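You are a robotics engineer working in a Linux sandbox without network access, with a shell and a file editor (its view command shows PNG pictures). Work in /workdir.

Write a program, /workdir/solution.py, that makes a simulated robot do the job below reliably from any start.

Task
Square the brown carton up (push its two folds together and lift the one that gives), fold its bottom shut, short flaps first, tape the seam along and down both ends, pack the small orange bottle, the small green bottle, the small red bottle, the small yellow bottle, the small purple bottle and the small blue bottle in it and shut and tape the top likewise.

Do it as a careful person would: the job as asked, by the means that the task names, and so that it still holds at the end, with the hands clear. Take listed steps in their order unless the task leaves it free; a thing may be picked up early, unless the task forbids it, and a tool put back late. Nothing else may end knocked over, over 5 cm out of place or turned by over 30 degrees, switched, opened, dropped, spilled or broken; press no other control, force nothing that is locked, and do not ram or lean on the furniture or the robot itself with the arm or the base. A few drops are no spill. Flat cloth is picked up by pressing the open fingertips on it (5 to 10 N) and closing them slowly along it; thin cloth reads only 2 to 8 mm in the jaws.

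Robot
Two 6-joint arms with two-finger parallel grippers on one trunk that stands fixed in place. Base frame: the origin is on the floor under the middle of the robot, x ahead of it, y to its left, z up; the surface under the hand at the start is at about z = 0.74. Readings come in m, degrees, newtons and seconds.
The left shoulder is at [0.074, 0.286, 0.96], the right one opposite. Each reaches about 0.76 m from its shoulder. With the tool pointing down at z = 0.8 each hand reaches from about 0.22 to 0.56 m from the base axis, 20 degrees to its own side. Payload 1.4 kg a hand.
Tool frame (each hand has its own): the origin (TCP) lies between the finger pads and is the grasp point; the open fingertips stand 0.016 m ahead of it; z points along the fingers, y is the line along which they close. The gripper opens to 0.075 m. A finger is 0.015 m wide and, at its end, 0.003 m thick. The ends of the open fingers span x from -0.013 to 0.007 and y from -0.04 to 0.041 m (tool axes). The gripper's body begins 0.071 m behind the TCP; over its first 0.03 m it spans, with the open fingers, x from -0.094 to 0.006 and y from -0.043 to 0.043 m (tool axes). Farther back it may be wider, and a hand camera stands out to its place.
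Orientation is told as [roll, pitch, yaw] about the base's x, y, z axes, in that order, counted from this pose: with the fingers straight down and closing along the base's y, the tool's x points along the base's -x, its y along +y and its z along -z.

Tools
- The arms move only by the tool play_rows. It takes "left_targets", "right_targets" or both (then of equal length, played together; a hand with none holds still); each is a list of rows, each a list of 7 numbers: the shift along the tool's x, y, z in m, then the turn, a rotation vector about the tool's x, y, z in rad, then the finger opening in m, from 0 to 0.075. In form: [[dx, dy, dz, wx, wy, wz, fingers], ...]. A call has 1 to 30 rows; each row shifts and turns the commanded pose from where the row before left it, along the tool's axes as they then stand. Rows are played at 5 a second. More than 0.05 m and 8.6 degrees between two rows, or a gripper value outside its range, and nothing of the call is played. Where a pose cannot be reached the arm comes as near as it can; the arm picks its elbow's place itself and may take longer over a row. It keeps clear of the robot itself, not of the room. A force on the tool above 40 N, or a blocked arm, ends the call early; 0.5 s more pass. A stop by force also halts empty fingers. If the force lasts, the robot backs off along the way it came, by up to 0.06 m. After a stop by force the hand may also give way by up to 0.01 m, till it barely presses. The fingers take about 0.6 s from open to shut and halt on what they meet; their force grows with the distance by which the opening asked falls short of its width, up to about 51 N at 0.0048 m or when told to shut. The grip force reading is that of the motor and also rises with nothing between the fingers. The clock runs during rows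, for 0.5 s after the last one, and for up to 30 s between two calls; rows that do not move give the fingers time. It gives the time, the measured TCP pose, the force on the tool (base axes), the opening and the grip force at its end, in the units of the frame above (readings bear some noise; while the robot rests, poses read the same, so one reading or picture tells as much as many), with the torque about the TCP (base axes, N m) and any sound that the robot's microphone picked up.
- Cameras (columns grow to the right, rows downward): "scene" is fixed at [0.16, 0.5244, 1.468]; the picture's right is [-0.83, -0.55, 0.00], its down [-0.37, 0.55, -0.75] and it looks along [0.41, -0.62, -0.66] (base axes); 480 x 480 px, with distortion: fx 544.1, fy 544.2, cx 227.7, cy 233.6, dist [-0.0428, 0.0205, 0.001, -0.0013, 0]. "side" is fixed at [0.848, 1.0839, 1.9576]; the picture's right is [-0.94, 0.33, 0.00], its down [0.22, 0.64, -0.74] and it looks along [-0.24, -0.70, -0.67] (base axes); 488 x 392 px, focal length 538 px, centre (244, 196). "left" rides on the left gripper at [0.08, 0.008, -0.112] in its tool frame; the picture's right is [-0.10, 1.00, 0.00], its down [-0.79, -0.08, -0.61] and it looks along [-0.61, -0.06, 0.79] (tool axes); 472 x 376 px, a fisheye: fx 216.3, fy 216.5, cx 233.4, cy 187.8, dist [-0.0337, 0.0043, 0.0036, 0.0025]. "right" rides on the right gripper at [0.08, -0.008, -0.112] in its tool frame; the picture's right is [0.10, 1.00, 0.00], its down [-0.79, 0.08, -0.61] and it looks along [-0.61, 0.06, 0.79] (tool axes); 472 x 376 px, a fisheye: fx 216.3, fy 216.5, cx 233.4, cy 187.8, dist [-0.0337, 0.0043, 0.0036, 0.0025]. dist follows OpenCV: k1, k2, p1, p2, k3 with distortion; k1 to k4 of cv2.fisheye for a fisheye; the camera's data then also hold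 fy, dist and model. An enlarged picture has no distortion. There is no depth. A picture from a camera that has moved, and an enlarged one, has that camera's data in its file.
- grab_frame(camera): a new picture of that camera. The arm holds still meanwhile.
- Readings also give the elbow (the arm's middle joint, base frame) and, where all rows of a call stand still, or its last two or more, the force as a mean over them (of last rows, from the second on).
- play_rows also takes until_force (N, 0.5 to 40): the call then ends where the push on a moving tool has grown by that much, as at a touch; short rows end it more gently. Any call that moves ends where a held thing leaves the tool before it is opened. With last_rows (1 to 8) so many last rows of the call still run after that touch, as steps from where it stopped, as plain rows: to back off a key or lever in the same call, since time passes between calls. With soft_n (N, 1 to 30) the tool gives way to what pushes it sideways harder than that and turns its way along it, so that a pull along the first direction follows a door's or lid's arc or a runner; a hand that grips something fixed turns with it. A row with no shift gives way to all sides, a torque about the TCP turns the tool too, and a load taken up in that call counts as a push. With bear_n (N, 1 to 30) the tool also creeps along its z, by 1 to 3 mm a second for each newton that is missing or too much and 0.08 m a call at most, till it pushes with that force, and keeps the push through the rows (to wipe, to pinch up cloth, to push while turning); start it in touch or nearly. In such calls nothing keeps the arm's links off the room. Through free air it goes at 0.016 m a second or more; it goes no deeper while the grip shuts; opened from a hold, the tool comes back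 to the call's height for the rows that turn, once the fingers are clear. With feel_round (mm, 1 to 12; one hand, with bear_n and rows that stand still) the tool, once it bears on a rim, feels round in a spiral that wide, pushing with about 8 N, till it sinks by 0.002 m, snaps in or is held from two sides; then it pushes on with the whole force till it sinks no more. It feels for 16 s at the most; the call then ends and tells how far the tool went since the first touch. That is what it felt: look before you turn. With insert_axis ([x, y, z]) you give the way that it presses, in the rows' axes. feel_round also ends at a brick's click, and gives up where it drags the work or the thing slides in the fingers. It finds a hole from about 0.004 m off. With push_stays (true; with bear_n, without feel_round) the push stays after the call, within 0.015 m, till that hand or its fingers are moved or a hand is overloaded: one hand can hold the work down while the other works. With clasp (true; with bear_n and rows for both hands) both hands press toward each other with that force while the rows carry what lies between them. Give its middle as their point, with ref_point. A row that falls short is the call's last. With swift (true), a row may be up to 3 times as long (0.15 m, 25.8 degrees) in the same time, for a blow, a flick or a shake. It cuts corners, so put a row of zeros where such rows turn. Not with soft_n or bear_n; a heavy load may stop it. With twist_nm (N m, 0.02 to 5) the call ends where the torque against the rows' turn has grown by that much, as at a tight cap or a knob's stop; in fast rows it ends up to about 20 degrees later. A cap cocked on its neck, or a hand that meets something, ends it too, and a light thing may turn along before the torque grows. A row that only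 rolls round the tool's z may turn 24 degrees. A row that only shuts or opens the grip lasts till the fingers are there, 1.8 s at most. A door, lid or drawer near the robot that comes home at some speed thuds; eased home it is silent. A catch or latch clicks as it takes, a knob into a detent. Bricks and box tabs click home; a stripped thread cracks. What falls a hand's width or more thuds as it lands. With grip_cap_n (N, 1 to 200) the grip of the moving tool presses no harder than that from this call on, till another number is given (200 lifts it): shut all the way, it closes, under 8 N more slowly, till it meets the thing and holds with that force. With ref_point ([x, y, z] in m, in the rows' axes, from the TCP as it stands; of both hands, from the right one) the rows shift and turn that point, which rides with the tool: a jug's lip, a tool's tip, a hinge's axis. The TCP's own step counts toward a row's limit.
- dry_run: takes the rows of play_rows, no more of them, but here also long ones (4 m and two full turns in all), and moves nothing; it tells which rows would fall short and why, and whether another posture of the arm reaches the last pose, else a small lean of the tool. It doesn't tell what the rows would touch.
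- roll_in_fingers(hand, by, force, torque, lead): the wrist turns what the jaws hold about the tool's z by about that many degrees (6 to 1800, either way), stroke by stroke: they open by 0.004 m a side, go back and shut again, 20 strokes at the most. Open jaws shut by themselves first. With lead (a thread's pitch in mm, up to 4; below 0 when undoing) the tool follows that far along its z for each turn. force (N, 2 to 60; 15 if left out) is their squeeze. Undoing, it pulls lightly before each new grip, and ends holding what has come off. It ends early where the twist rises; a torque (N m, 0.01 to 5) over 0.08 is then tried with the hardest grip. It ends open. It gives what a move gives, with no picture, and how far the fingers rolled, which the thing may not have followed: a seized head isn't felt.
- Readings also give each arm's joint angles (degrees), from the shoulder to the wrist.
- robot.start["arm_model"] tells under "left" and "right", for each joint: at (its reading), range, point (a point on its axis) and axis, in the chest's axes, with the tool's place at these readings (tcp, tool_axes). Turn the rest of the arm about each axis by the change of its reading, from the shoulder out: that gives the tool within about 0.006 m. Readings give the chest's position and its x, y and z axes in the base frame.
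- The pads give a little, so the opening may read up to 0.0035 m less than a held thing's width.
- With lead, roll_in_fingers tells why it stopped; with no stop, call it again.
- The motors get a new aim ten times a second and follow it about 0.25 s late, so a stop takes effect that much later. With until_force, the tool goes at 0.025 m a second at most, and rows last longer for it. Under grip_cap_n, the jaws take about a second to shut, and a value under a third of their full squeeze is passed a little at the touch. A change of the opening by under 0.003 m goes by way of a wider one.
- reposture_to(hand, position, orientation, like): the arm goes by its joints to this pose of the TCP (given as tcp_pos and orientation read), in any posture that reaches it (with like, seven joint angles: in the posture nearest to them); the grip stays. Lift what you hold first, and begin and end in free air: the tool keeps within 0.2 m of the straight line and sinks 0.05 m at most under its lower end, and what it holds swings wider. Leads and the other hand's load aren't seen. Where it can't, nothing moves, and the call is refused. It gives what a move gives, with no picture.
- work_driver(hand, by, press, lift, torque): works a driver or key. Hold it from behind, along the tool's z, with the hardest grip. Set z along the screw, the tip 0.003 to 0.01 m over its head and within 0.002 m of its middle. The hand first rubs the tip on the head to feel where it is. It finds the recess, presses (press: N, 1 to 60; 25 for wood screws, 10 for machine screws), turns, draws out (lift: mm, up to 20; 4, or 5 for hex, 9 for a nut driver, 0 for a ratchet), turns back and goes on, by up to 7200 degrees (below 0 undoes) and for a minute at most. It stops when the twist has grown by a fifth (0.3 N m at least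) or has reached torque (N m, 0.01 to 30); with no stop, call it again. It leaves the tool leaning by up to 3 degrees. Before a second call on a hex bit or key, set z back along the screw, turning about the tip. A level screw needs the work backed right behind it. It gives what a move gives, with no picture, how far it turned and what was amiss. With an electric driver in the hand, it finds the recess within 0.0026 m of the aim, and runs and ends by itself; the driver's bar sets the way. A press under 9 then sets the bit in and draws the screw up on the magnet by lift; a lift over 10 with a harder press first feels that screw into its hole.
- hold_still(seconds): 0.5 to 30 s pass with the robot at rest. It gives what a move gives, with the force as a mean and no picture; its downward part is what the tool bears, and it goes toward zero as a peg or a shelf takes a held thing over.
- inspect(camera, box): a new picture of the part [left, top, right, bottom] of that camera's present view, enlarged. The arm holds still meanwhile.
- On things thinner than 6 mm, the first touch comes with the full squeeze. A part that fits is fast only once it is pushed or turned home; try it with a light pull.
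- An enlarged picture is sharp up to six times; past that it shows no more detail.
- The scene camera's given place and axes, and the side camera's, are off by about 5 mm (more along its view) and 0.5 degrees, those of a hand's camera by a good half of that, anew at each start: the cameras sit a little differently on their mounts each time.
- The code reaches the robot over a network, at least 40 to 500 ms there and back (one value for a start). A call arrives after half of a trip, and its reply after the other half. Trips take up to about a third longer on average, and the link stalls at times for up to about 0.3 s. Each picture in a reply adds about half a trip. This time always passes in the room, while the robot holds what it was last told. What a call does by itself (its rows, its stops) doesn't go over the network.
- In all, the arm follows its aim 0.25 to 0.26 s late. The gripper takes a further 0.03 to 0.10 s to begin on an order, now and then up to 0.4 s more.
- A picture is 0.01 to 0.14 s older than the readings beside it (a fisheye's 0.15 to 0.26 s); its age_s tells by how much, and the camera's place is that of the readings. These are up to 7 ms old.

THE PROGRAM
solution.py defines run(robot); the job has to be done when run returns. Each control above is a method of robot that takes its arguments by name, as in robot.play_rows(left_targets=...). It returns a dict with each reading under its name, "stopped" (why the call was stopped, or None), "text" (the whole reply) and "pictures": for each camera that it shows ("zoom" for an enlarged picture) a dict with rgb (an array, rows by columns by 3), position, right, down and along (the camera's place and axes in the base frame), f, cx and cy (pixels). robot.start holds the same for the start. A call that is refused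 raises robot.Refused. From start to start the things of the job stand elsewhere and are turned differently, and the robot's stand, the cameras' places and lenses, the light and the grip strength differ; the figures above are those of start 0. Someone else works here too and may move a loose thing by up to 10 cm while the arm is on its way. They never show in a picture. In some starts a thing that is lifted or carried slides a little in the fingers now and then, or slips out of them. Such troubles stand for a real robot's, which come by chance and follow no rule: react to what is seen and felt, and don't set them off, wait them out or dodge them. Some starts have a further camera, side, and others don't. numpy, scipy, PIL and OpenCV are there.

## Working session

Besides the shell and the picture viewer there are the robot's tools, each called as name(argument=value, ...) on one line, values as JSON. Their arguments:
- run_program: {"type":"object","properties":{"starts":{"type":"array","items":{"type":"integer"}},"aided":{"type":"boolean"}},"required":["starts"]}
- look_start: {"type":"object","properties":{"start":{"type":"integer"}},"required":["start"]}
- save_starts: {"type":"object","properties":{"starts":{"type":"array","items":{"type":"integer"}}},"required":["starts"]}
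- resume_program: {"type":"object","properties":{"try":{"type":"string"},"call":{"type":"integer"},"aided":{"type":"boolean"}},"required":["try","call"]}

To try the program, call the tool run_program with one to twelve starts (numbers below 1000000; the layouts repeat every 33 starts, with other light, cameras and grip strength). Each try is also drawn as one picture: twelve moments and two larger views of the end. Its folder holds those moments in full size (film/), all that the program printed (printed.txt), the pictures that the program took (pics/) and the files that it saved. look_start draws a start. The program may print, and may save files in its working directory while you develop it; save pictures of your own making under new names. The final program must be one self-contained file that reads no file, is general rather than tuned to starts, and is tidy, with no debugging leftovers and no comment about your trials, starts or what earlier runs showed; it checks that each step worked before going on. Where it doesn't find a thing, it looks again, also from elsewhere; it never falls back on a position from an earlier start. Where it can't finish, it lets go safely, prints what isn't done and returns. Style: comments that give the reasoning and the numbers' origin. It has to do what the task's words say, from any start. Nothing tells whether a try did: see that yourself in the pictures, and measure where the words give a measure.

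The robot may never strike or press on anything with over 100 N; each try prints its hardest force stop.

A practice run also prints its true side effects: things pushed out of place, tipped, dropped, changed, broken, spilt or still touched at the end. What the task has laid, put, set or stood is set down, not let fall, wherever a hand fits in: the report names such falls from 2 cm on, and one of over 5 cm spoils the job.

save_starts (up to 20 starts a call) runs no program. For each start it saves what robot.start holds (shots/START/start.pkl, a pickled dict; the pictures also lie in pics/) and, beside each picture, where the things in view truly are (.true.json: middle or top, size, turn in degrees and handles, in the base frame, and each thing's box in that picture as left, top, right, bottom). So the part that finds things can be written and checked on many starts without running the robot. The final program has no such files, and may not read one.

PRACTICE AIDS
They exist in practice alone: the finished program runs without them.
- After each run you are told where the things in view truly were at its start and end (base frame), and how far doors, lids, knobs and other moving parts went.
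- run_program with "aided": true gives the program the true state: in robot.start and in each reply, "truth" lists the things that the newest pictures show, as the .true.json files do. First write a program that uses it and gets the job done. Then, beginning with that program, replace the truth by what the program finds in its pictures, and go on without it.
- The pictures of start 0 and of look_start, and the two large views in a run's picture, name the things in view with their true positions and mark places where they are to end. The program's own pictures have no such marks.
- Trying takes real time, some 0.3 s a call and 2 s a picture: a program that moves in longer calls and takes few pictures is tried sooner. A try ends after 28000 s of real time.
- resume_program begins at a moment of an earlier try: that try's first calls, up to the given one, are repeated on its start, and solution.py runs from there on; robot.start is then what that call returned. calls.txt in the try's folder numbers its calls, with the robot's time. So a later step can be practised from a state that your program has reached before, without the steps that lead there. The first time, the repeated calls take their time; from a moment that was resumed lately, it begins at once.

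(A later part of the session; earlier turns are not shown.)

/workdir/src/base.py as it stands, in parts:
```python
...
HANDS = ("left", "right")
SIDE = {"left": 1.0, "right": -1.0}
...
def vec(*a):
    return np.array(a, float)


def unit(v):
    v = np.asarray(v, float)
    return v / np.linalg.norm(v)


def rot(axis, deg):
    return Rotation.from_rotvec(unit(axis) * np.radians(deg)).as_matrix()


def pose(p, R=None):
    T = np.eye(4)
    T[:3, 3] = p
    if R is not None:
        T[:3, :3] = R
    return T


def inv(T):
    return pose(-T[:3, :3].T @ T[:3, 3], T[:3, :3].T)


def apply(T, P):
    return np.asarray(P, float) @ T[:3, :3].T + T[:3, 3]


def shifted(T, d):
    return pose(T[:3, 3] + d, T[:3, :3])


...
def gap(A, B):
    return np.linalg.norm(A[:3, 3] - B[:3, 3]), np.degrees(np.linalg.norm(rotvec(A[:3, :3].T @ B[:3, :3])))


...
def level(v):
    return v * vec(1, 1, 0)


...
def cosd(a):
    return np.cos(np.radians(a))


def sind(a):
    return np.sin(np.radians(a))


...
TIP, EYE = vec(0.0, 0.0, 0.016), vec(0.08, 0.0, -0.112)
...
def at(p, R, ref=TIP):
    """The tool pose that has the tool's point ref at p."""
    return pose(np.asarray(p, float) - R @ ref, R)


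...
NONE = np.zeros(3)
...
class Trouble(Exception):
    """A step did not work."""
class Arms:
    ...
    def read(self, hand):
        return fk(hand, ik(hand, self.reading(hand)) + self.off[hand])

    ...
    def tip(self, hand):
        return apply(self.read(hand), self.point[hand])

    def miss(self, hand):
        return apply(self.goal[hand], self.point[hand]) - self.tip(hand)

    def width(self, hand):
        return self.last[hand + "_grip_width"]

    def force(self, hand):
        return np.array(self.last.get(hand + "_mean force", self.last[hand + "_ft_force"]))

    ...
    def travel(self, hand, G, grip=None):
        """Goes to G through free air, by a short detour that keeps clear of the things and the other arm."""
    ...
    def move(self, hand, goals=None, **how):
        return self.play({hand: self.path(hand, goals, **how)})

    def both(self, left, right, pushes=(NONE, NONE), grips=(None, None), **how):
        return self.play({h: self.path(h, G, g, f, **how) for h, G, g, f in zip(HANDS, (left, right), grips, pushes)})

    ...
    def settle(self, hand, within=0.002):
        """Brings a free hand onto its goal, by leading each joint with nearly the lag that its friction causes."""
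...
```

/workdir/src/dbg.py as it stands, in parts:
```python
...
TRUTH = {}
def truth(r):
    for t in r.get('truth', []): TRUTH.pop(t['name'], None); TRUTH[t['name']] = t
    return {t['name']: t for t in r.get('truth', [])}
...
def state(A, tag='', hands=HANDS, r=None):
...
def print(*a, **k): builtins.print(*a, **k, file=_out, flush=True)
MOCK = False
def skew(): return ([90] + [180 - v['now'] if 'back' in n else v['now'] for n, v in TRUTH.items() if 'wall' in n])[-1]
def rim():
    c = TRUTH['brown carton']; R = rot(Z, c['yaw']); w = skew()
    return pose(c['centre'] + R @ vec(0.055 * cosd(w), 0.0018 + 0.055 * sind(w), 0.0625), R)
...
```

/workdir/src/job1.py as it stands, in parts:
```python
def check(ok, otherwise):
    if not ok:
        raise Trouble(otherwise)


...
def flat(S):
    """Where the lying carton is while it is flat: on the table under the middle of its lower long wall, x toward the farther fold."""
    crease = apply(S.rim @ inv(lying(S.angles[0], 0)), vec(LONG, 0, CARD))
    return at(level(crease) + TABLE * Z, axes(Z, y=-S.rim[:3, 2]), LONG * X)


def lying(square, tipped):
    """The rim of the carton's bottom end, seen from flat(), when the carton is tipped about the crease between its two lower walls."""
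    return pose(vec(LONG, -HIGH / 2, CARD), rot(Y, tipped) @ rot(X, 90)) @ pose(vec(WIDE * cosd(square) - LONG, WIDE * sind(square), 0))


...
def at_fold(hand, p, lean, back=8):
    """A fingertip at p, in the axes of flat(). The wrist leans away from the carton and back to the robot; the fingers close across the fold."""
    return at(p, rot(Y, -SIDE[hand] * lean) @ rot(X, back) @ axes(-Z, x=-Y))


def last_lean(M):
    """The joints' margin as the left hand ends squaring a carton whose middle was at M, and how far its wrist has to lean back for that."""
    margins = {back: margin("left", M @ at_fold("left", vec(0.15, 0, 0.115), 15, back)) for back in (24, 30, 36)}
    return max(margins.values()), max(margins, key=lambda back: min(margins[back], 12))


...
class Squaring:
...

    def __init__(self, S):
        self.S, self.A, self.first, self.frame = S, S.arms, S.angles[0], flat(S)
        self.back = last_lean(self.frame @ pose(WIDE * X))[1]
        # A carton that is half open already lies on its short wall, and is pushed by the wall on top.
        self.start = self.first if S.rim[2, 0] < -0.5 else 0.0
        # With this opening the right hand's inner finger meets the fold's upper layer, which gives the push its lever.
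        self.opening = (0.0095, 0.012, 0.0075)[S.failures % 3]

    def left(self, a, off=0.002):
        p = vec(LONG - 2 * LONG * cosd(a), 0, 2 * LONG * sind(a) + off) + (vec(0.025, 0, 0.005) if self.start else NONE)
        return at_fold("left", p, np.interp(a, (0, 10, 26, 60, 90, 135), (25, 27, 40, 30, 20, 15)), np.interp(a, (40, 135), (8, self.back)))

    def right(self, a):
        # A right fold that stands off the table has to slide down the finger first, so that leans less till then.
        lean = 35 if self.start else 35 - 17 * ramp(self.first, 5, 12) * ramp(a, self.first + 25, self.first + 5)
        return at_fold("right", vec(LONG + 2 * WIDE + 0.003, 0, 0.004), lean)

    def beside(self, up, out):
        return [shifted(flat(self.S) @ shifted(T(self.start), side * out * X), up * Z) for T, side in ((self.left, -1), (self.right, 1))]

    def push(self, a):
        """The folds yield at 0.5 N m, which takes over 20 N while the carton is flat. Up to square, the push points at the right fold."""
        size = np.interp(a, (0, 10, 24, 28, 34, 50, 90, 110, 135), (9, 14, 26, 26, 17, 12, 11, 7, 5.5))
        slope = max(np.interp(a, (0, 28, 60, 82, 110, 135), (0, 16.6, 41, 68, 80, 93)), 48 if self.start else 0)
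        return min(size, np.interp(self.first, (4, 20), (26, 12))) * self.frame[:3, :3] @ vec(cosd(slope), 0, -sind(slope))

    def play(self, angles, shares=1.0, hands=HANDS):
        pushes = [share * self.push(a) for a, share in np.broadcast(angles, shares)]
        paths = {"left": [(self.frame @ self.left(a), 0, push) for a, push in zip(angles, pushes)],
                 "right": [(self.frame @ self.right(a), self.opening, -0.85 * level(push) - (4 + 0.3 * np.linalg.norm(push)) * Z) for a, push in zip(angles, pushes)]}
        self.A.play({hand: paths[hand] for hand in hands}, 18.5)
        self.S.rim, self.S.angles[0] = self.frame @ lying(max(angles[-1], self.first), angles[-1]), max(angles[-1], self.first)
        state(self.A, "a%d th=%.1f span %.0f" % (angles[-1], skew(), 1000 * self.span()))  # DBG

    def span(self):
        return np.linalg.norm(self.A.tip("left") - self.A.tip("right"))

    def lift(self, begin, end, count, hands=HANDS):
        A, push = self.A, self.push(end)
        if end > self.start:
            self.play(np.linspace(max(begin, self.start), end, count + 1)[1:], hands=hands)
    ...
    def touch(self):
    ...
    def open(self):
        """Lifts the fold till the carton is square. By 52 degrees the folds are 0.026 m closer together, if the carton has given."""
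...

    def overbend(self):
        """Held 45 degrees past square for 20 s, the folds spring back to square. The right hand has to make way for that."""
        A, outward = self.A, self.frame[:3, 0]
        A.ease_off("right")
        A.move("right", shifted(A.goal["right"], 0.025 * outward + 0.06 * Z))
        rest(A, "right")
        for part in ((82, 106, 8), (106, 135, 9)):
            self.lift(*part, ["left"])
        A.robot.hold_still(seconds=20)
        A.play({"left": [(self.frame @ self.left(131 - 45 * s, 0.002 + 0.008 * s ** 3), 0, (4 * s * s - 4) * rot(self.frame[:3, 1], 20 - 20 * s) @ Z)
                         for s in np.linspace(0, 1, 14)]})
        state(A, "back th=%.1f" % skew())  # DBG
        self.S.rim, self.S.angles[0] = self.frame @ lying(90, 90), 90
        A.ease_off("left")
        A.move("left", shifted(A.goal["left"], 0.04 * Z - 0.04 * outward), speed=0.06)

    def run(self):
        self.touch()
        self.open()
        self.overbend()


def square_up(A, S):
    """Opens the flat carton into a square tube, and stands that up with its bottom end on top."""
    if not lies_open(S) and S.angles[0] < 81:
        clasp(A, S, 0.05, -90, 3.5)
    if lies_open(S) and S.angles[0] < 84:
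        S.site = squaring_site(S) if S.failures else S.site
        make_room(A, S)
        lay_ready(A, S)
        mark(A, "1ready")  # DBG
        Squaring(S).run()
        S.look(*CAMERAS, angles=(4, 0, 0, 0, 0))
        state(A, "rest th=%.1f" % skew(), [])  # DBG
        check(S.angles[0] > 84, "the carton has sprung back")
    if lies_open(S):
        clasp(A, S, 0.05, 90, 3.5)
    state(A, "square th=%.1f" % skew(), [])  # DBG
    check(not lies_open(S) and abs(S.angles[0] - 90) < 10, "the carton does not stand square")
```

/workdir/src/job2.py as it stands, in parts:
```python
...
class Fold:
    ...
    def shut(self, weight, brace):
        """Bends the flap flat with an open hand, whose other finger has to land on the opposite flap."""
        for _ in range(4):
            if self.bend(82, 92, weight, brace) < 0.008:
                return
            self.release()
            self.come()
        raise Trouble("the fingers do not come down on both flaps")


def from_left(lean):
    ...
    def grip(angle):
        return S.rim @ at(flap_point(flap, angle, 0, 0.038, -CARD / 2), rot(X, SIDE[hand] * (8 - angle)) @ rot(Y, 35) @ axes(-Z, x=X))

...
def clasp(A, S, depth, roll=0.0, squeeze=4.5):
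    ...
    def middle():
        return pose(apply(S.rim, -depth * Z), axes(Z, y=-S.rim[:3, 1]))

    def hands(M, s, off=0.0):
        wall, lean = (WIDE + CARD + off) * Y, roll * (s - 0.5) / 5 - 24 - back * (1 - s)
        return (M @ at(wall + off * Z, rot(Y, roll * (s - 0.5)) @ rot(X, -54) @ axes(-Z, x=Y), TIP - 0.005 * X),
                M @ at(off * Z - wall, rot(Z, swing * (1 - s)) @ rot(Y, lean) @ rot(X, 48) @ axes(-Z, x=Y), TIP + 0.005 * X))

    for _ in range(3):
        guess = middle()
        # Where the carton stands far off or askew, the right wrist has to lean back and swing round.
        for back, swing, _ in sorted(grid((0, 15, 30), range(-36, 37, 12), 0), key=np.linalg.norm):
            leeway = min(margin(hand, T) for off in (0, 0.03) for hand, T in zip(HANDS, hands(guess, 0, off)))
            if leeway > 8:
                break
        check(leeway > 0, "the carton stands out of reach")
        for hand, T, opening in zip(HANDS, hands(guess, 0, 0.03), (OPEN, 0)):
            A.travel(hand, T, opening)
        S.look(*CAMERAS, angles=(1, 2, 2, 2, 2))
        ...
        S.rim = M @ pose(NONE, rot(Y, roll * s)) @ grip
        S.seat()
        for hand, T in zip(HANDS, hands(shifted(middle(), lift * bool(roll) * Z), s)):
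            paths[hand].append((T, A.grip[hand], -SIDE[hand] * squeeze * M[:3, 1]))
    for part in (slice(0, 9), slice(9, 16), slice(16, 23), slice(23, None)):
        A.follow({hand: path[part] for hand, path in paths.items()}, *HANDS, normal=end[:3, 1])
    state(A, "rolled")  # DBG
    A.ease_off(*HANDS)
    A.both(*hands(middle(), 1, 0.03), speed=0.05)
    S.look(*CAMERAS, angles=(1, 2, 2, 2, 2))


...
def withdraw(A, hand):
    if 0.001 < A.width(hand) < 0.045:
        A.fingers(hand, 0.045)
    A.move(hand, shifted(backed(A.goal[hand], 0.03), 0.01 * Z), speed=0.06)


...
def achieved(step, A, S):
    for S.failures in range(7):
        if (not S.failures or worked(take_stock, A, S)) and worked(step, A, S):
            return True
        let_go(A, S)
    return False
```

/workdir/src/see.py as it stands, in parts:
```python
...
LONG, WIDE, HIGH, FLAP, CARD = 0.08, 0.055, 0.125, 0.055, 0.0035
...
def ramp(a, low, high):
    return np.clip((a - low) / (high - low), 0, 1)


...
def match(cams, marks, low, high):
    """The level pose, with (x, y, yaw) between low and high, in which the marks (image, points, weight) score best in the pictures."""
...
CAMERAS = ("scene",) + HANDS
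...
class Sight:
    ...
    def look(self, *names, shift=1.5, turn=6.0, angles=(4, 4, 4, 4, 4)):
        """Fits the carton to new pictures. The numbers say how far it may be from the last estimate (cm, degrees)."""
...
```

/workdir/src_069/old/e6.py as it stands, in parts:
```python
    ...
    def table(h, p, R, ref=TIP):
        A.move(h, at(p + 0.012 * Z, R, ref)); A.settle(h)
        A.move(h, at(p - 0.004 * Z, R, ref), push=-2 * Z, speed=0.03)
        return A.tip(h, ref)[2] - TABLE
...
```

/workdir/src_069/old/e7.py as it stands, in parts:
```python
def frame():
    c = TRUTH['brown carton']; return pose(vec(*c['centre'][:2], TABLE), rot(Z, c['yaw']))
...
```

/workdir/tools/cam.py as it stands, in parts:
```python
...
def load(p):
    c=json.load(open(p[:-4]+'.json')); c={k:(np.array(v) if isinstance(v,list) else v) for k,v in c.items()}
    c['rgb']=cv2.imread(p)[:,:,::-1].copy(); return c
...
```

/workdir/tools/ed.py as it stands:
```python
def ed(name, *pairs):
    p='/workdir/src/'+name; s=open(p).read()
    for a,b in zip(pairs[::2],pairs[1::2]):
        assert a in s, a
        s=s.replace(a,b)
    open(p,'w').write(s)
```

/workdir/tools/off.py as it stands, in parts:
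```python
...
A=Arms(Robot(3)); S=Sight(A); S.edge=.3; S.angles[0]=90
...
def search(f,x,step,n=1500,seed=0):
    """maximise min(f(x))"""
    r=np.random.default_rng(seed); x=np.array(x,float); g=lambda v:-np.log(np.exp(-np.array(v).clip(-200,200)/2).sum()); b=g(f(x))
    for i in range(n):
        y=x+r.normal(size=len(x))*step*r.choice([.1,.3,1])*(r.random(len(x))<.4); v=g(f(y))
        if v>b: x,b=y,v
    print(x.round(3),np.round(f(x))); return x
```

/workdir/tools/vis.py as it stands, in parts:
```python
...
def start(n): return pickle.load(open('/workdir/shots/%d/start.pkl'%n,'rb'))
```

```bash
cd /workdir; for s in 4051 4035 4026; do echo "---- $s"; grep -h "th=\|Trouble\|GAVE\|CRASH\|^!!" runs/072_start$s/out.txt | sed 's/ W[0-9]*//; s/; [-0-9 ]*) F/) F/g; s/ | C \[[^]]*\]//; s/ w0.0 |/ |/' | cut -c1-140 | head -32; done
```

```text
---- 4051
down th=2.0 #73 | l e(-4 1 -3) F(0.1 0.8 3.9) | r e(-4 -3 -2) F(-1.1 -0.4 9.7) w8.7 y-89 t0
touch th=2.0 span 273 #74 | l e(-4 -3 0) F(-0.9 9.4 1.1) | r e(-6 1 -1) F(-0.5 -9.2 9.8) w8.4 y-89 t0
a12 th=2.0 span 269 #75 | l e(-4 1 -9) F(1.9 12.9 -0.2) | r e(-7 2 -1) F(-0.7 -14.6 11.4) w7.2 y-89 t5
a28 th=19.8 span 261 #76 | l e(-7 5 -21) F(0.4 21.2 4.1) | r e(-7 4 -1) F(-2.4 -21.6 14.9) w6.1 y-89 t19
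a52 th=58.0 span 244 #77 | l e(1 -7 8) F(-1.1 9.1 8.7) | r e(-6 1 -1) F(-0.3 -9.0 12.5) w7.2 y-90 t56
a82 th=88.9 span 207 #78 | l e(-1 -6 2) F(-1.5 4.2 10.4) | r e(-6 -1 -2) F(-1.6 -4.5 9.5) w7.6 y-90 t86
a106 th=112.2 span 420 #82 | l e(-3 -12 -1) F(-2.4 0.8 5.9) | r e(-3 -1 0) F(1.2 -0.7 0.6) w74.9 y90 t112
a135 th=135.0 span 376 #83 | l e(0 -10 6) F(-2.3 1.4 6.9) | r e(-3 -1 0) F(0.7 -0.7 1.4) w74.9 y90 t143
back th=105.1 #85 | l e(4 1 -7) F(2.5 -1.1 0.6) | r e(-5 -1 -0) F(1.1 0.5 1.0) w74.9 y89 t105
rest th=91.9 #90 y89 t92
square th=87.0 #106 y-159 t90
---- 4035
down th=2.0 #112 | l e(-7 4 -2) F(-1.8 3.0 5.9) | r e(-3 -4 -1) F(-0.2 -0.8 8.4) w9.7 y-78 t0
touch th=2.0 span 235 #113 | l e(16 -35 22) F(-0.6 -0.4 0.8) | r e(-5 4 -0) F(0.6 -3.0 5.0) w10.0 y-79 t0
a12 th=2.0 span 199 #114 | l e(20 -57 41) F(1.1 0.0 0.6) | r e(-14 23 -0) F(1.2 -3.8 4.8) w10.0 y-81 t0
Trouble: the left fingertip has slipped off its fold.
!! 118 stopped in row 4 (right hand): the force on the tool passed its limit at 40 N (the readings are from after the stop); th [] [0.1185 0
Trouble: the force on the tool passed its limit at 40 N (the readings are from after the stop).
down th=2.0 #166 | l e(-7 3 -2) F(-0.4 2.6 7.2) | r e(-5 -3 -2) F(0.0 -1.7 7.6) w11.7 y-86 t0
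touch th=2.0 span 259 #167 | l e(1 -17 9) F(-1.7 6.0 0.3) | r e(-6 0 -1) F(0.2 -6.7 9.2) w12.1 y-87 t2
a12 th=2.0 span 256 #168 | l e(-6 -14 0) F(1.1 11.3 -0.4) | r e(-6 2 -1) F(-0.7 -12.9 12.9) w12.5 y-85 t7
!! 169 stopped in row 10 (right hand): the force on the tool passed its limit at 40 N (the readings are from after the stop); t [] [0.155  0
Trouble: the force on the tool passed its limit at 40 N (the readings are from after the stop).
down th=2.0 #217 | l e(-2 2 -2) F(0.4 0.9 2.8) | r e(-4 -5 -4) F(-0.6 -1.9 7.2) w7.8 y-83 t0
touch th=2.0 span 233 #218 | l e(15 -38 24) F(-1.7 1.2 1.5) | r e(-6 5 -2) F(1.3 -5.4 7.6) w8.0 y-83 t0
a12 th=2.0 span 198 #219 | l e(13 -58 38) F(2.4 0.4 -0.9) | r e(-15 25 -2) F(1.5 -2.1 2.4) w8.0 y-85 t0
Trouble: the left fingertip has slipped off its fold.
!! 223 stopped in row 4 (right hand): the force on the tool passed its limit at 40 N (the readings are from after the stop); th [] [0.1178 0
Trouble: the force on the tool passed its limit at 40 N (the readings are from after the stop).
down th=2.0 #269 | l e(-2 2 -2) F(0.8 0.4 3.0) | r e(-5 -4 -2) F(0.3 -1.4 7.2) w9.8 y-85 t0
touch th=2.0 span 234 #270 | l e(10 -37 21) F(-0.9 1.1 -0.1) | r e(-6 6 -1) F(1.2 -6.1 8.9) w10.0 y-85 t0
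a12 th=2.0 span 197 #271 | l e(8 -59 36) F(1.1 -0.1 -1.4) | r e(-13 24 -0) F(0.8 -4.6 6.0) w10.0 y-87 t0
Trouble: the left fingertip has slipped off its fold.
down th=2.0 #316 | l e(-3 2 -2) F(-0.2 0.4 3.8) | r e(-3 -4 -2) F(-0.5 -1.7 8.1) w11.8 y-83 t0
touch th=2.0 span 234 #317 | l e(14 -38 23) F(-1.9 -0.1 1.1) | r e(-5 5 -1) F(1.3 -5.4 7.9) w12.0 y-83 t0
a12 th=2.0 span 197 #318 | l e(12 -59 37) F(1.8 -0.5 -0.4) | r e(-13 24 0) F(0.8 -3.8 4.9) w12.0 y-86 t0
Trouble: the left fingertip has slipped off its fold.
!! 322 stopped in row 4 (right hand): the force on the tool passed its limit at 40 N (the readings are from after the stop); th [] [0.1198 0
Trouble: the force on the tool passed its limit at 40 N (the readings are from after the stop).
down th=2.0 #368 | l e(-3 2 -2) F(-0.9 0.8 1.7) | r e(-6 -3 -4) F(0.3 -1.4 7.9) w7.8 y-83 t0
touch th=2.0 span 234 #369 | l e(14 -36 22) F(-1.2 0.7 0.2) | r e(-7 6 -2) F(0.6 -1.8 3.4) w8.0 y-83 t0
a12 th=2.0 span 197 #370 | l e(11 -58 36) F(1.6 -0.1 0.0) | r e(-15 25 -2) F(0.3 -2.3 3.7) w8.0 y-86 t0
Trouble: the left fingertip has slipped off its fold.
!! 376  ["right arm can: row 1 (row 1: the arm can't take that pose from this posture; short by 0.0 m and 4.0 degrees)"] [0.2041 0.0875]
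---- 4026
down th=2.0 #106 | l e(-4 0 -1) F(-0.3 0.6 3.8) | r e(-6 -4 -2) F(-0.7 -1.7 10.3) w9.7 y-83 t0
touch th=2.0 span 273 #107 | l e(5 -4 5) F(-1.1 8.4 0.5) | r e(-7 -2 -1) F(0.3 -11.4 10.3) w9.0 y-84 t1
a12 th=2.0 span 271 #108 | l e(1 0 -4) F(-1.4 13.3 0.1) | r e(-9 -1 -0) F(0.6 -15.5 12.6) w8.3 y-84 t6
a28 th=2.0 span 268 #109 | l e(-9 8 -21) F(-3.2 22.2 2.4) | r e(-10 -0 -0) F(2.0 -22.5 16.0) w6.8 y-82 t11
a52 th=2.0 span 270 #110 | l e(15 32 -8) F(0.9 15.9 6.7) | r e(-8 -2 -0) F(0.3 -10.1 12.7) w9.4 y-88 t26
a0 th=2.0 span 270 #111 | l e(-7 -5 6) F(-1.7 3.7 3.3) | r e(-7 -2 -1) F(-1.0 -5.4 9.3) w10.1 y-82 t2
Trouble: the carton's folds have not given.
down th=2.0 #137 | l e(-3 0 -2) F(-0.2 1.1 3.3) | r e(-7 -4 -2) F(-0.7 -1.2 8.8) w12.2 y-82 t0
touch th=2.0 span 277 #138 | l e(3 0 1) F(-3.1 9.7 -0.3) | r e(-9 -1 -1) F(0.6 -8.8 8.4) w11.2 y-83 t0
a12 th=2.0 span 274 #139 | l e(2 5 -6) F(-0.1 15.3 -0.1) | r e(-10 -0 -1) F(0.8 -14.9 12.4) w10.4 y-83 t5
a28 th=2.0 span 271 #140 | l e(-7 13 -22) F(-2.7 22.4 2.7) | r e(-11 1 -1) F(1.2 -23.1 15.8) w9.4 y-81 t11
a52 th=2.0 span 276 #141 | l e(5 41 -15) F(-1.9 18.0 6.0) | r e(-9 -2 -2) F(-0.6 -10.7 11.1) w9.0 y-85 t24
a0 th=2.0 span 253 #142 | l e(-2 -21 9) F(0.2 0.7 1.5) | r e(-8 -1 -1) F(-0.8 -5.0 9.1) w12.2 y-82 t1
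Trouble: the carton's folds have not given.
down th=2.0 #186 | l e(-3 1 -2) F(0.3 0.8 3.0) | r e(-6 -5 -4) F(-1.2 -0.8 7.9) w7.6 y-84 t0
touch th=2.0 span 272 #187 | l e(2 -6 4) F(-1.2 8.0 0.1) | r e(-8 -2 -3) F(0.0 -9.4 7.3) w6.8 y-84 t1
a12 th=2.0 span 270 #188 | l e(1 -2 -3) F(-0.2 13.6 0.3) | r e(-9 -1 -3) F(0.5 -13.7 10.7) w6.1 y-84 t6
a28 th=24.9 span 262 #189 | l e(-3 -1 -7) F(-2.1 20.8 5.2) | r e(-10 -0 -3) F(2.4 -23.9 13.3) w5.4 y-84 t24
a52 th=58.2 span 244 #190 | l e(2 -10 9) F(-1.8 7.8 5.7) | r e(-8 -2 -3) F(-1.1 -8.6 11.8) w6.5 y-84 t56
a82 th=88.2 span 209 #191 | l e(-0 -8 3) F(-1.9 4.3 10.9) | r e(-7 -3 -4) F(-0.1 -5.2 10.7) w6.5 y-84 t85
a106 th=110.9 span 416 #195 | l e(-1 -12 0) F(-1.5 0.6 5.4) | r e(-3 1 -1) F(1.7 -0.6 0.7) w74.9 y95 t111
a135 th=135.0 span 371 #196 | l e(1 -11 7) F(-2.4 -0.2 5.9) | r e(-4 1 -1) F(1.1 0.7 0.1) w74.9 y95 t142
back th=101.2 #198 | l e(3 1 -2) F(2.5 -0.9 0.0) | r e(-5 0 -2) F(0.6 0.5 0.7) w74.9 y96 t101
rest th=91.9 #203 y96 t92
square th=79.5 #222 y-157 t90
```

```bash
cd /workdir; cat > tools/sq <<'EOF'
#!/usr/bin/env python3
"""sq RUN [starts]: one line for each attempt at squaring"""
import sys,re,glob
for f in sorted(glob.glob('/workdir/runs/%s_start*/out.txt'%sys.argv[1])):
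    n=re.search(r'start(\d+)',f).group(1)
    if sys.argv[2:] and n not in sys.argv[2:]: continue
    print('\n--',n,end='')
    for l in open(f):
        m=re.match(r'(\w+) th=([\d.]+)(?: span (\d+))? #(\d+)',l)
        if m:
            e=re.findall(r'e\(([-\d ]+);',l); w=re.findall(r' w([\d.]+)',l); t=re.search(r' t(\d+)',l[6:]); F=re.findall(r'F\(([-\d. ]+)\)',l)
            if m[1]=='down': print('\n #%s dn L(%s) R(%s)w%s'%(m[4],*e,w[1]),end='')
            elif m[1] in('touch','a12','a28'): print(' |%s %.0f s%s t%s w%s'%(m[1][:3],float(m[2]),m[3],t[1],w[1]),end='')
            elif m[1] not in ('a0','a106','back'): print(' |%s %.0f'%(m[1],float(m[2])),end='')
        elif l.startswith(('Trouble','GAVE','CRASH')): print(' ['+' '.join(l.split()[2:7] or l.split())+']',end='')
        elif l.startswith('VAR'): print('\n'+l.strip(),end='')
print()
EOF
chmod +x tools/sq; tools/sq 072 4042 4038 4033; sed -n '/rest th/,$p' runs/072_start4026/out.txt | cut -c1-190; grep -h "look#" runs/072_start4035/out.txt | awk -F'look#' '{print $2}' | awk '$1>100 && $1<166' | cut -c1-170
```

```text
-- 4033
 #130 dn L(-1 2 -1) R(-4 -4 -3)w9.7 |tou 2 s269 t0 w9.3 |a12 2 s264 t5 w8.2 |a28 2 s258 t11 w7.0 |a52 2 [carton's folds have not given.]
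 #171 dn L(-2 0 -1) R(-5 -4 -4)w11.0 |tou 2 s274 t0 w10.4 |a12 2 s270 t4 w9.7 |a28 2 s265 t10 w8.6 |a52 2 [carton's folds have not given.]
 #214 dn L(-3 -1 -2) R(-3 -5 -5)w6.7 |tou 2 s272 t0 w5.9 |a12 2 s268 t5 w4.9 |a28 17 s259 t17 w4.0 |a52 59 |a82 89 |a135 135 |rest 92 |square 73
-- 4038
 #115 dn L(-3 1 -0) R(-3 -5 -2)w9.7 |tou 2 s244 t0 w10.1 [force on the tool passed]
 #146 dn L(-4 1 -1) R(-3 -5 -2)w12.4 |tou 2 s246 t1 w12.6 [force on the tool passed]
 #196 dn L(-3 2 -1) R(-3 -5 -4)w7.8 |tou 2 s243 t0 w8.2 |a12 2 s212 t0 w8.2 [left fingertip has slipped off]
 #225 dn L(-4 1 -1) R(-5 -5 -4)w9.5 |tou 2 s273 t0 w8.8 |a12 2 s271 t6 w7.8 |a28 2 s268 t13 w6.5 |a52 2 [carton's folds have not given.]
 #256 dn L(-5 2 -2) R(-6 -5 -3)w11.5 |tou 2 s247 t2 w12.0 [force on the tool passed]
 #307 dn L(-9 1 -1) R(-3 -5 -4)w7.8 |tou 2 s269 t1 w7.6 |a12 2 s267 t6 w6.3 |a28 26 s260 t25 w5.5 |a52 56 |a82 88 |a135 135 |rest 92 |square 92
-- 4042
 #95 dn L(-5 3 -1) R(-5 -4 -1)w9.7 |tou 2 s271 t0 w8.9 |a12 2 s269 t6 w8.4 |a28 2 s266 t12 w7.2 |a52 2 [carton's folds have not given.]
 #145 dn L(-4 3 -1) R(-4 -3 -2)w11.8 |tou 2 s237 t0 w12.0 |a12 2 s202 t0 w12.0 [left fingertip has slipped off]
 #173 dn L(-4 2 -1) R(-5 -4 -4)w7.2 |tou 2 s272 t1 w6.5 |a12 2 s269 t7 w5.7 |a28 2 s267 t13 w4.7 |a52 2 [carton's folds have not given.]
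 #224 dn L(-5 2 -2) R(-3 -3 -3)w9.9 |tou 2 s232 t0 w10.1 |a12 2 s198 t0 w10.1 [left fingertip has slipped off] [force on the tool passed]
 #276 dn L(-2 3 -2) R(-3 -2 -3)w11.8 |tou 2 s232 t0 w12.0 |a12 2 s199 t0 w12.0 [left fingertip has slipped off]
 #323 dn L(-4 4 -2) R(-3 -3 -5)w7.8 |tou 2 s232 t0 w8.0 |a12 2 s200 t0 w8.0 [left fingertip has slipped off]
 #370 dn L(-5 3 -2) R(-4 -4 -4)w9.9 |tou 2 s236 t0 w10.1 |a12 2 s203 t0 w10.1 [left fingertip has slipped off] [GAVE UP]
rest th=91.9 #203 | C [0.422, 0.09, 0.824] y96 t92 W92
  look#209 slr q0.91 K(0.379 0.031 0.823; 97) 92 1 1 1 -0 0 0 -0 0 err(13 5 -0; 1) [-0.7 -0.  -0.4 -1.3  1.6 -0.6] [-0.5  0.  -0.4 -3.4 -2.  -1. ]
clasped #213 | l e(1 1 2; -0 -0 0) F(-2.4 5.7 1.6) w74.9 | r e(2 0 1; 0 -0 -0) F(-1.4 -5.3 0.9) w0.0 | C [0.426, 0.091, 0.824] y97 t91 W91
rolled #217 | l e(-8 0 -2; 0 0 0) F(-1.5 5.3 3.2) w74.5 | r e(-5 -0 3; 3 1 -0) F(0.5 -4.9 4.2) w0.0 | C [0.385, 0.072, 0.858] y-157 t90 W80
   refind None 0.77 0.26
  look#222 slr q0.77 K(0.410 0.018 0.920; -155) 88 1 -0 2 0 0 0 -0 0 err(3 -1 -1; 2) [ 0.3 -0.2  0.1 -0.5  1.2 -0.9] [-0.1 -0.1 -0.1 -3.9 -1.1  0.1]
square th=79.5 #222 | C [0.385, 0.072, 0.858] y-157 t90 W80
== 2next @223 t=404
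102 slr q0.95 K(0.354 -0.041 0.745; -78) 2 -0 0 0 0 0 -0 0 0 err(5 -1 -0; -0) [ 0.7 -0.5  0.8 -2.7  0.4 -2.1] [ 0.5  1.2 -1.4  0.8  3.   0.9]
109 slr q0.87 K(0.354 -0.043 0.745; -78) 2 0 0 0 0 0 -0 0 0 err(5 -2 -0; -0) [ 0.8 -0.8  1.  -3.2  0.4 -2.5] [ 0.8  0.8 -1.3  0.9  2.8  1.2]
129 s q0.94 K(0.349 -0.008 0.745; -83) 2 0 0 -0 0 0 -0 -0 0 err(5 -2 -0; 0)
134 slr q0.96 K(0.348 -0.008 0.745; -83) 1 0 0 -0 0 0 0 0 0 err(5 -2 0; 0) [ 0.8 -0.8  0.8 -2.7  0.4 -2. ] [ 0.7  0.8 -1.2  1.4  2.9  1.4]
142 lr q0.95 K(0.347 -0.007 0.745; -83) 1 0 0 -0 -0 0 0 0 0 err(3 -1 -0; 0) [ 0.8 -0.7  0.9 -2.5  0.7 -1.9] [ 0.5  0.8 -1.2  1.2  3.3  1.5]
155 slr q0.95 K(0.353 -0.041 0.745; -86) 1 0 0 -0 0 0 -0 -0 0 err(5 -3 -0; -0) [ 1.2 -0.5  0.9 -3.   1.  -1.6] [ 0.5  1.  -1.1  0.8  3.   1. ]
162 slr q0.86 K(0.353 -0.041 0.745; -86) 1 0 0 -0 -0 0 -0 0 0 err(5 -3 -0; -0) [ 1.1 -0.8  1.1 -3.3  0.7 -2.1] [ 0.4  1.  -1.2  1.   2.5  1.2]
```

```bash
cd /workdir; sed -n 43,52p src/dbg.py | cut -c1-260; grep -h "clasped\|rolled" runs/072_start40{33,38,51}/out.txt | cut -c1-170; cd tools; cat > /tmp/c.py <<'EOF'
from off import *
def calls(run,n):
    f=open('/workdir/runs/%s_start%d/log.pkl'%(run,n),'rb')
    while 1:
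        try: yield pickle.load(f)
        except Exception: return
import re
for n in (4033,4026,4038,4051):
    k=int(re.findall(r'clasped #(\d+)',open('/workdir/runs/072_start%d/out.txt'%n).read())[-1]); print(n)
    for i,l in enumerate(calls('072',n),1):
        if k<=l.get('n',i)<=k+5 and 'truth' in l['reply']:
            t=truth(l['reply']); A.last=l['reply']; c=TRUTH['brown carton']
            print('  ',l.get('n',i),'th',skew(),c['centre'],c['yaw'],c['tilt'],*[(1000*(A.tip(h)-c['centre'])).round() for h in HANDS],A.force('left'),A.force('right'))
EOF
python3 - < /tmp/c.py
```

```text
class Logged:
    def __init__(s, robot):
        s.r = robot; s.start = robot.start; s.Refused = robot.Refused; s.f = open('log.pkl', 'wb'); s.A = s.S = None; s.n = 0; s.stage = None
    def __getattr__(s, name):
        def call(**k):
            r = getattr(s.r, name)(**k); s.n += 1
            truth(r)
            pickle.dump(dict(name=name, args=k, n=s.n, wall=time.time(), stage=s.stage, reply={a: b for a, b in r.items() if a != 'pictures'}, arms=s.A and {k: v for k, v in vars(s.A).items() if k not in ('robot', 'last', 'things')}, truth=TRUTH, sight=s.S and
            return r
        return call
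clasped #246 | l e(2 -1 3; -0 -0 -1) F(-2.0 3.9 1.7) w75.0 | r e(-2 1 1; 0 -0 1) F(-0.5 -4.4 1.6) w0.0 | C [0.516, 0.134, 0.824] y96 t90 W90
rolled #250 | l e(-1 1 -0; 1 -0 0) F(-0.2 2.8 0.5) w75.0 | r e(-1 5 5; 1 1 1) F(0.5 -3.3 2.1) w0.0 | C [0.456, 0.049, 0.86] y-159 t91 W73
clasped #339 | l e(2 0 4; -1 -1 0) F(-3.9 5.8 3.5) w75.0 | r e(2 -2 1; 0 -0 -0) F(2.7 -6.2 1.6) w0.0 | C [0.376, 0.059, 0.824] y111 t91 W91
rolled #344 | l e(-4 2 2; 2 1 0) F(-2.9 5.0 2.2) w75.0 | r e(3 1 8; 1 0 -0) F(1.4 -5.5 3.4) w0.0 | C [0.381, 0.064, 0.86] y-155 t91 W92
clasped #97 | l e(2 -2 4; -1 -1 -1) F(-1.2 5.3 1.3) w74.9 | r e(-0 1 4; 1 -1 1) F(-1.3 -4.4 0.6) w0.0 | C [0.485, 0.088, 0.824] y89 t90 W90
rolled #101 | l e(-2 1 1; 1 -1 0) F(-1.0 4.2 -0.2) w74.9 | r e(2 1 8; 1 -0 0) F(0.3 -4.0 2.0) w0.0 | C [0.445, 0.043, 0.859] y-159 t91 W87
4033
   246 th 90.3 [0.516, 0.134, 0.824] 96.0 90 [-12.   3.  -0.] [  -9. -115.    4.] [-2.   3.9  1.7] [-0.5 -4.4  1.6]
   247 th 76.2 [0.499, 0.109, 0.884] 179.0 94 [-11.   1.  -1.] [  -3. -114.  -14.] [-1.9  2.6 -0.5] [ 0.3 -2.4 -1.3]
   248 th 73.7 [0.477, 0.08, 0.897] -162.0 88 [-11.   1.   3.] [  15. -111.    9.] [-3.3  2.7 -0.4] [-1.3 -3.2 -0.3]
   249 th 74.3 [0.456, 0.048, 0.872] -157.0 89 [-11.   0.   8.] [  33. -107.   14.] [-3.5  2.6 -0.2] [-2.1 -1.8  1. ]
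   250 th 73.4 [0.456, 0.049, 0.86] -159.0 91 [-13.  -0.   6.] [  31. -107.    9.] [-0.2  2.8  0.5] [ 0.5 -3.3  2.1]
   251 th 72.5 [0.456, 0.05, 0.858] -158.0 90 [-13.   0.   5.] [  29. -109.    4.] [-0.6  0.   1. ] [ 1.3 -0.6  0.1]
4026
   213 th 90.9 [0.426, 0.091, 0.824] 97.0 91 [-11.   2.  -7.] [   7. -118.  -15.] [-2.4  5.7  1.6] [-1.4 -5.3  0.9]
   214 th 79.7 [0.42, 0.085, 0.877] -172.0 91 [-13.   2.   2.] [   9. -117.  -15.] [-1.1  3.7 -0.5] [ 0.8 -2.4 -1.7]
   215 th 83.5 [0.398, 0.078, 0.882] -160.0 87 [-9.  3. 11.] [  30. -114.   11.] [-2.9  4.2 -0.4] [-0.8 -3.5 -0.2]
   216 th 83.0 [0.394, 0.072, 0.877] -155.0 88 [-11.   1.  12.] [  45. -109.   13.] [-3.5  6.8  2.7] [ 0.4 -4.5  4.3]
   217 th 79.5 [0.385, 0.072, 0.858] -157.0 90 [-15.  -1.   6.] [  39. -111.    1.] [-1.5  5.3  3.2] [ 0.5 -4.9  4.2]
   218 th 79.5 [0.385, 0.072, 0.858] -157.0 90 [-15.  -0.   5.] [  39. -112.   -3.] [ 0.6 -0.6  0. ] [ 0.8 -0.2  0.6]
4038
   339 th 90.9 [0.376, 0.059, 0.824] 111.0 91 [-12.  -3.   7.] [  31. -114.   -3.] [-3.9  5.8  3.5] [ 2.7 -6.2  1.6]
Traceback (most recent call last):
  File "<stdin>", line 13, in <module>
  File "solution.py", line 336, in tip
  File "solution.py", line 328, in read
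  File "solution.py", line 325, in reading
KeyError: 'left_tcp_pos'
```

```bash
cd /workdir/tools; python3 - <<'EOF'
from ed import ed
p='/workdir/src/job1.py'; s=open(p).read()
i,j=s.index('    def __init__(self, S):\n        self.S, self.A, self.first'),s.index('    def overbend(self)')
s=s[:i]+'''    def __init__(self, S):
        self.S, self.A, self.first, self.frame, self.slid = S, S.arms, S.angles[0], flat(S), NONE
        self.back = last_lean(self.frame @ pose(WIDE * X))[1]
        # A carton that is half open already lies on its short wall, and is pushed by the wall on top.
        self.start = self.first if S.rim[2, 0] < -0.5 else 0.0
        # The push has a lever of only 2 mm, and loses it unless it meets each fold between its two layers, 3.5 and 7.3 mm over the table.
        # So each hand leans with its outer finger on the table, and the opening sets the height of the inner one. Each new try varies that.
        self.openings = [(0.0025, 0.007), (0.001, 0.006), (0.0035, 0.008), (0.001, 0.008)][S.failures % 4]

    def left(self, a, off=0.002, lean=1.0):
        p = vec(LONG - 2 * LONG * cosd(a), 0, 2 * LONG * sind(a) + off) + (vec(0.025, 0, 0.005) if self.start else self.slid * ramp(a, self.first + 30, 0))
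        return at_fold("left", p, lean * np.interp(a, (0, 10, 30, 60, 90, 135), (25, 28, 49, 30, 20, 15)), np.interp(a, (40, 135), (8, self.back)))

    def right(self, a):
        # A right fold that stands off the table has to slide down the finger first, so that leans less till then.
        lean = 35 if self.start else 35 - 17 * ramp(self.first, 5, 12) * ramp(a, self.first + 25, self.first + 5)
        return at_fold("right", vec(LONG + 2 * WIDE + 0.003, 0, 0.004), lean)

    def beside(self, up, out):
        poses = self.left(self.start, lean=bool(self.start)), self.right(self.start)
        return [flat(self.S) @ shifted(T, vec(-SIDE[hand] * out, 0, up)) for hand, T in zip(HANDS, poses)]

    def push(self, a):
        """The flat carton gives at about 20 N, and after that it takes 0.5 N m. Up to square, the push points at the right fold."""
        size = np.interp(a, (0, 10, 24, 32, 38, 52, 90, 110, 135), (13, 17, 25, 28, 18, 12, 11, 7, 5.5))
        slope = max(np.interp(a, (0, 6, 32, 60, 82, 110, 135), (15, 3, 17, 41, 68, 80, 93)), 48 if self.start else 0)
        return min(size, np.interp(self.first, (4, 20), (28, 12))) * self.frame[:3, :3] @ vec(cosd(slope), 0, -sind(slope))

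    def play(self, angles, shares=1.0, hands=HANDS):
        A, S, pushes = self.A, self.S, [share * self.push(a) for a, share in np.broadcast(angles, shares)]
        paths = {"left": [(self.frame @ self.left(a), self.openings[0], push) for a, push in zip(angles, pushes)],
                 "right": [(self.frame @ self.right(a), self.openings[1], -0.8 * level(push) - (4.5 + 0.28 * np.linalg.norm(push)) * Z)
                           for a, push in zip(angles, pushes)]}
        S.rim, S.angles[0] = self.frame @ lying(max(angles[-1], self.first), angles[-1]), max(angles[-1], self.first)
        A.play({hand: paths[hand] for hand in hands}, 18.5)
        state(A, "a%d th=%.1f span %.0f" % (angles[-1], skew(), 1000 * self.span()))  # DBG
        # A fingertip that has slipped off runs ahead of its place by 3 to 6 mm for each newton of its push.
        check(-A.miss("left") @ unit(pushes[-1]) < 0.01 + 0.0012 * np.linalg.norm(pushes[-1]), "the left fingertip has slipped off its fold")
        along = self.frame[:3, 1]
        A.trim["left"] = np.clip((A.trim["left"] + 0.5 * A.miss("left")) @ along, -0.02, 0.02) * along

    def span(self):
        return np.linalg.norm(self.A.tip("left") - self.A.tip("right"))

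    def lift(self, begin, end, count, hands=HANDS):
        if end > self.start:
            self.play(np.linspace(max(begin, self.start), end, count + 1)[1:], hands=hands)

    def come(self):
        A, S = self.A, self.S
        for hand, T, opening in zip(HANDS, self.beside(0.04 + 0.001 * (self.first - self.start), 0.018), self.openings):
            A.travel(hand, T, opening)
        S.look(*CAMERAS, angles=np.zeros(5))
        check(gap(flat(S), self.frame)[0] < 0.02, "the carton has been moved")
        A.both(*self.beside(0.013, 0.011), speed=0.06)
        for hand in HANDS:
            A.settle(hand, 0.003)
        A.both(*self.beside(0, 0.011), (-2 * Z, -6 * Z), speed=0.012)
        state(A, "down th=%.1f" % skew())  # DBG
        self.frame = flat(S) @ pose(0.011 * X)
        S.maybe = [(self.frame @ lying(a, a * (a > 46)), np.r_[a, np.zeros(8)]) for a in (2, 14, 26, 38, 52, 64, 76, 90)]

    def close_in(self):
        """Slides the carton up to the stop, slowly, for it is stiff. The finger is upright for that: leaning, it would jam or ride over the fold."""
        A, inward = self.A, self.frame[:3, 0]
        A.move("left", shifted(A.goal["left"], (0.029 + 0.0008 * self.first) * inward), push=4 * inward - 3 * Z, speed=0.01)
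        state(A, "slid th=%.1f span %.0f" % (skew(), 1000 * self.span()))  # DBG
        self.slid = apply(inv(self.frame), A.tip("left") + 0.002 * Z) - apply(self.left(0), TIP)
        A.move("left", self.frame @ self.left(0), push=2.5 * inward - 2.5 * Z, spin=15)
        state(A, "leant th=%.1f span %.0f" % (skew(), 1000 * self.span()))  # DBG
        self.play(np.zeros(8), np.linspace(0.3, 1, 8))

    def open(self):
        """Lifts the fold till the carton is square. By 52 degrees the folds are 0.026 m closer together, if the carton has given."""
        span = self.span()
        for part in ((0, 12, 8), (12, 22, 6), (22, 32, 8), (32, 52, 10)):
            self.lift(*part)
        if self.first < 10 and self.span() > span - 0.013 and not MOCK:
            self.play(np.linspace(50, 0, 20), 0.4)
            raise Trouble("the carton's folds have not given")
        self.lift(52, 82, 10)

'''+s[j:]
open(p,'w').write(s)
ed('job1.py','''        self.touch()
''','''        self.come()
        if not self.start:
            self.close_in()
''','0.008 * s ** 3), 0, (4','0.008 * s ** 3), A.grip["left"], (4','S.angles[0] < 81','S.angles[0] < 83','abs(S.angles[0] - 90) < 10, "the carton does not','83 < S.angles[0] < 100, "the carton does not')
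ed('job2.py','if 0.001 < A.width(hand) < 0.045:','if A.grip[hand] == 0 and A.width(hand) > 0.001:',
'return (M @ at(wall + off * Z, rot','return (M @ at(wall + off * Z + rot(Y, roll * s) @ aside, rot',
'''    for _ in range(3):
        guess = middle()
''','''    # Without tape the carton folds up again under a squeeze, unless that pushes its two folds together. So the left hand is nearer its fold.
    loose = S.angles[1:].max() < 70
    aside = -0.026 * loose * S.rim[:3, 0] @ middle()[:3, :3]
    for _ in range(3):
        guess = middle()
''','''    A.both(*hands(middle(), 1, 0.03), speed=0.05)
    S.look(*CAMERAS, angles=(1, 2, 2, 2, 2))''','''    A.both(*hands(middle(), 1, 0.03), speed=0.05)
    S.look(*CAMERAS, angles=(1 + 5 * loose, 2, 2, 2, 2))''',
'''    for S.failures in range(7):
''','''    for S.failures in range(7):
        if S.failures >= TRIES: return False  # DBG
''')
ed('devrun.py','STOP = ','TRIES = 2\nSTOP = ')
EOF
sed -i "s/('touch','a12','a28')/('slid','leant','a0','a12','a22','a32')/; s/('a0','a106','back')/('a106','back')/" sq; ./dev 2; ./mm 9 25 2>&1 | grep -v "anchored\|spot" | cut -c1-170; grep -h -m1 "1ready" ../runs/072_start40{35,42,26,38,33,51}/out.txt
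```

```text
   twist 98 19 1ready a0 th=2.0 span 264
   twist 99 19 1ready a12 th=2.0 span 266
   twist 100 17 1ready a22 th=2.0 span 265
0surv(21 10) 1squa(21 24) 1read(13 17)
mock 9 ok 214 s 112 calls, cpu 17
   tight travel right 6 6 25 [array([ 26.,  18., 474.,  84.]), array([ 11.,  18., 512., 140.])] 1square_up gripped blue
   twist 97 17 1ready a0 th=2.0 span 264
   twist 98 18 1ready a12 th=2.0 span 266
   twist 99 18 1ready a22 th=2.0 span 265
0surv(22 12) 1squa(21 18) 1read(21 15)
mock 25 ok 208 s 110 calls, cpu 19
== 1ready @103 t=149
== 1ready @86 t=148
== 1ready @98 t=142
== 1ready @106 t=155
== 1ready @119 t=195
== 1ready @66 t=105
```

resume_program(try="runs/072_start4042", call=86, aided=true)

```text
start 4042: the program ran to its end; ended at 458 s after 129 calls; force stops 0; side effects: none; picture: runs/073_start4042/film.png
truly, at the start (base frame, m): brown carton middle [0.422, -0.027, 0.742], turned -123.0 degrees; small orange bottle middle [0.551, -0.389, 0.793], turned -177.0 degrees; brown carton inside top [0.374, 0.003, 0.798], turned -123.0 degrees; small green bottle middle [0.293, -0.275, 0.793], turned 11.0 degrees; small red bottle middle [0.45, -0.335, 0.793], turned -41.0 degrees; small yellow bottle middle [0.353, -0.345, 0.793], turned 110.0 degrees; small purple bottle middle [0.351, -0.475, 0.793], turned -109.0 degrees; small blue bottle middle [0.369, -0.257, 0.793], turned -44.0 degrees; brown carton back bottom flap middle [0.286, -0.07, 0.749], turned to 0.0 degrees (shut 90.0, open 0.0); brown carton right bottom flap middle [0.275, -0.093, 0.744], turned to -0.0 degrees (shut 90.0, open 0.0); brown carton front bottom flap middle [0.346, 0.022, 0.742], turned to 0.0 degrees (shut 90.0, open 0.0); brown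 carton left bottom flap middle [0.363, 0.041, 0.748], turned to 0.0 degrees (shut 90.0, open 0.0); brown carton back wall middle [0.362, -0.12, 0.749], turned to 178.0 degrees (shut 90.0, open 0.0); brown carton right wall middle [0.348, -0.141, 0.744], turned to 2.0 degrees (shut 90.0, open 0.0); brown carton left wall middle [0.435, -0.006, 0.748], turned to 2.0 degrees (shut 90.0, open 0.0); brown carton back top flap middle [0.438, -0.169, 0.749], turned to 0.0 degrees (shut 90.0, open 0.0)
truly, at the end (base frame, m): brown carton middle [0.423, 0.065, 0.821], turned -66.0 degrees; small orange bottle middle [0.551, -0.389, 0.793], turned -177.0 degrees; brown carton inside top [0.394, -0.008, 0.834], turned -66.0 degrees; small green bottle middle [0.565, -0.318, 0.793], turned -43.0 degrees; small red bottle middle [0.459, -0.434, 0.793], turned -75.0 degrees; small yellow bottle middle [0.336, -0.373, 0.793], turned 103.0 degrees; small purple bottle middle [0.351, -0.475, 0.793], turned -109.0 degrees; small blue bottle middle [0.399, -0.403, 0.793], turned -39.0 degrees; folded blue t-shirt middle [0.395, 0.515, 0.771], turned -179.0 degrees; folded white t-shirt middle [0.401, 0.51, 0.75], turned 179.0 degrees; brown carton back bottom flap middle [0.387, -0.076, 0.822], turned to -0.0 degrees (shut 90.0, open 0.0); brown carton left bottom flap middle [0.36, -0.006, 0.901], turned to 0.0 degrees (shut 90.0, open 0.0); brown carton back wall middle [0.47, -0.038, 0.822], turned to 103.2 degrees (shut 90.0, open 0.0); brown carton right bottom flap middle [0.375, -0.039, 0.742], turned to 1.2 degrees (shut 90.0, open 0.0); brown carton front bottom flap middle [0.34, 0.028, 0.821], turned to 0.1 degrees (shut 90.0, open 0.0)
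truly, parts that move: brown carton back bottom flap turns from 90 (shut) to 0 (open) degrees: 0 at the start, 0 to 0 on the way, -0 at the end; brown carton right bottom flap turns from 90 (shut) to 0 (open) degrees: -0 at the start, -0 to 1.4 on the way, 1.2 at the end; brown carton front bottom flap turns from 90 (shut) to 0 (open) degrees: 0 at the start, 0 to 0.1 on the way, 0.1 at the end; brown carton left bottom flap turns from 90 (shut) to 0 (open) degrees: 0 at the start, 0 to 0 on the way, 0 at the end; brown carton back wall turns from 90 (shut) to 0 (open) degrees: 178 at the start, 45 to 178 on the way, 103.2 at the end; brown carton right wall turns from 90 (shut) to 0 (open) degrees: 2 at the start, 2 to 135 on the way, 76.8 at the end; brown carton left wall turns from 90 (shut) to 0 (open) degrees: 2 at the start, 2 to 135 on the way, 76.8 at the end; brown carton back top flap turns from 90 (shut) to 0 (open) degrees: 0 at the start, 0 to 1.4 on the way, 1.4 at the end
```

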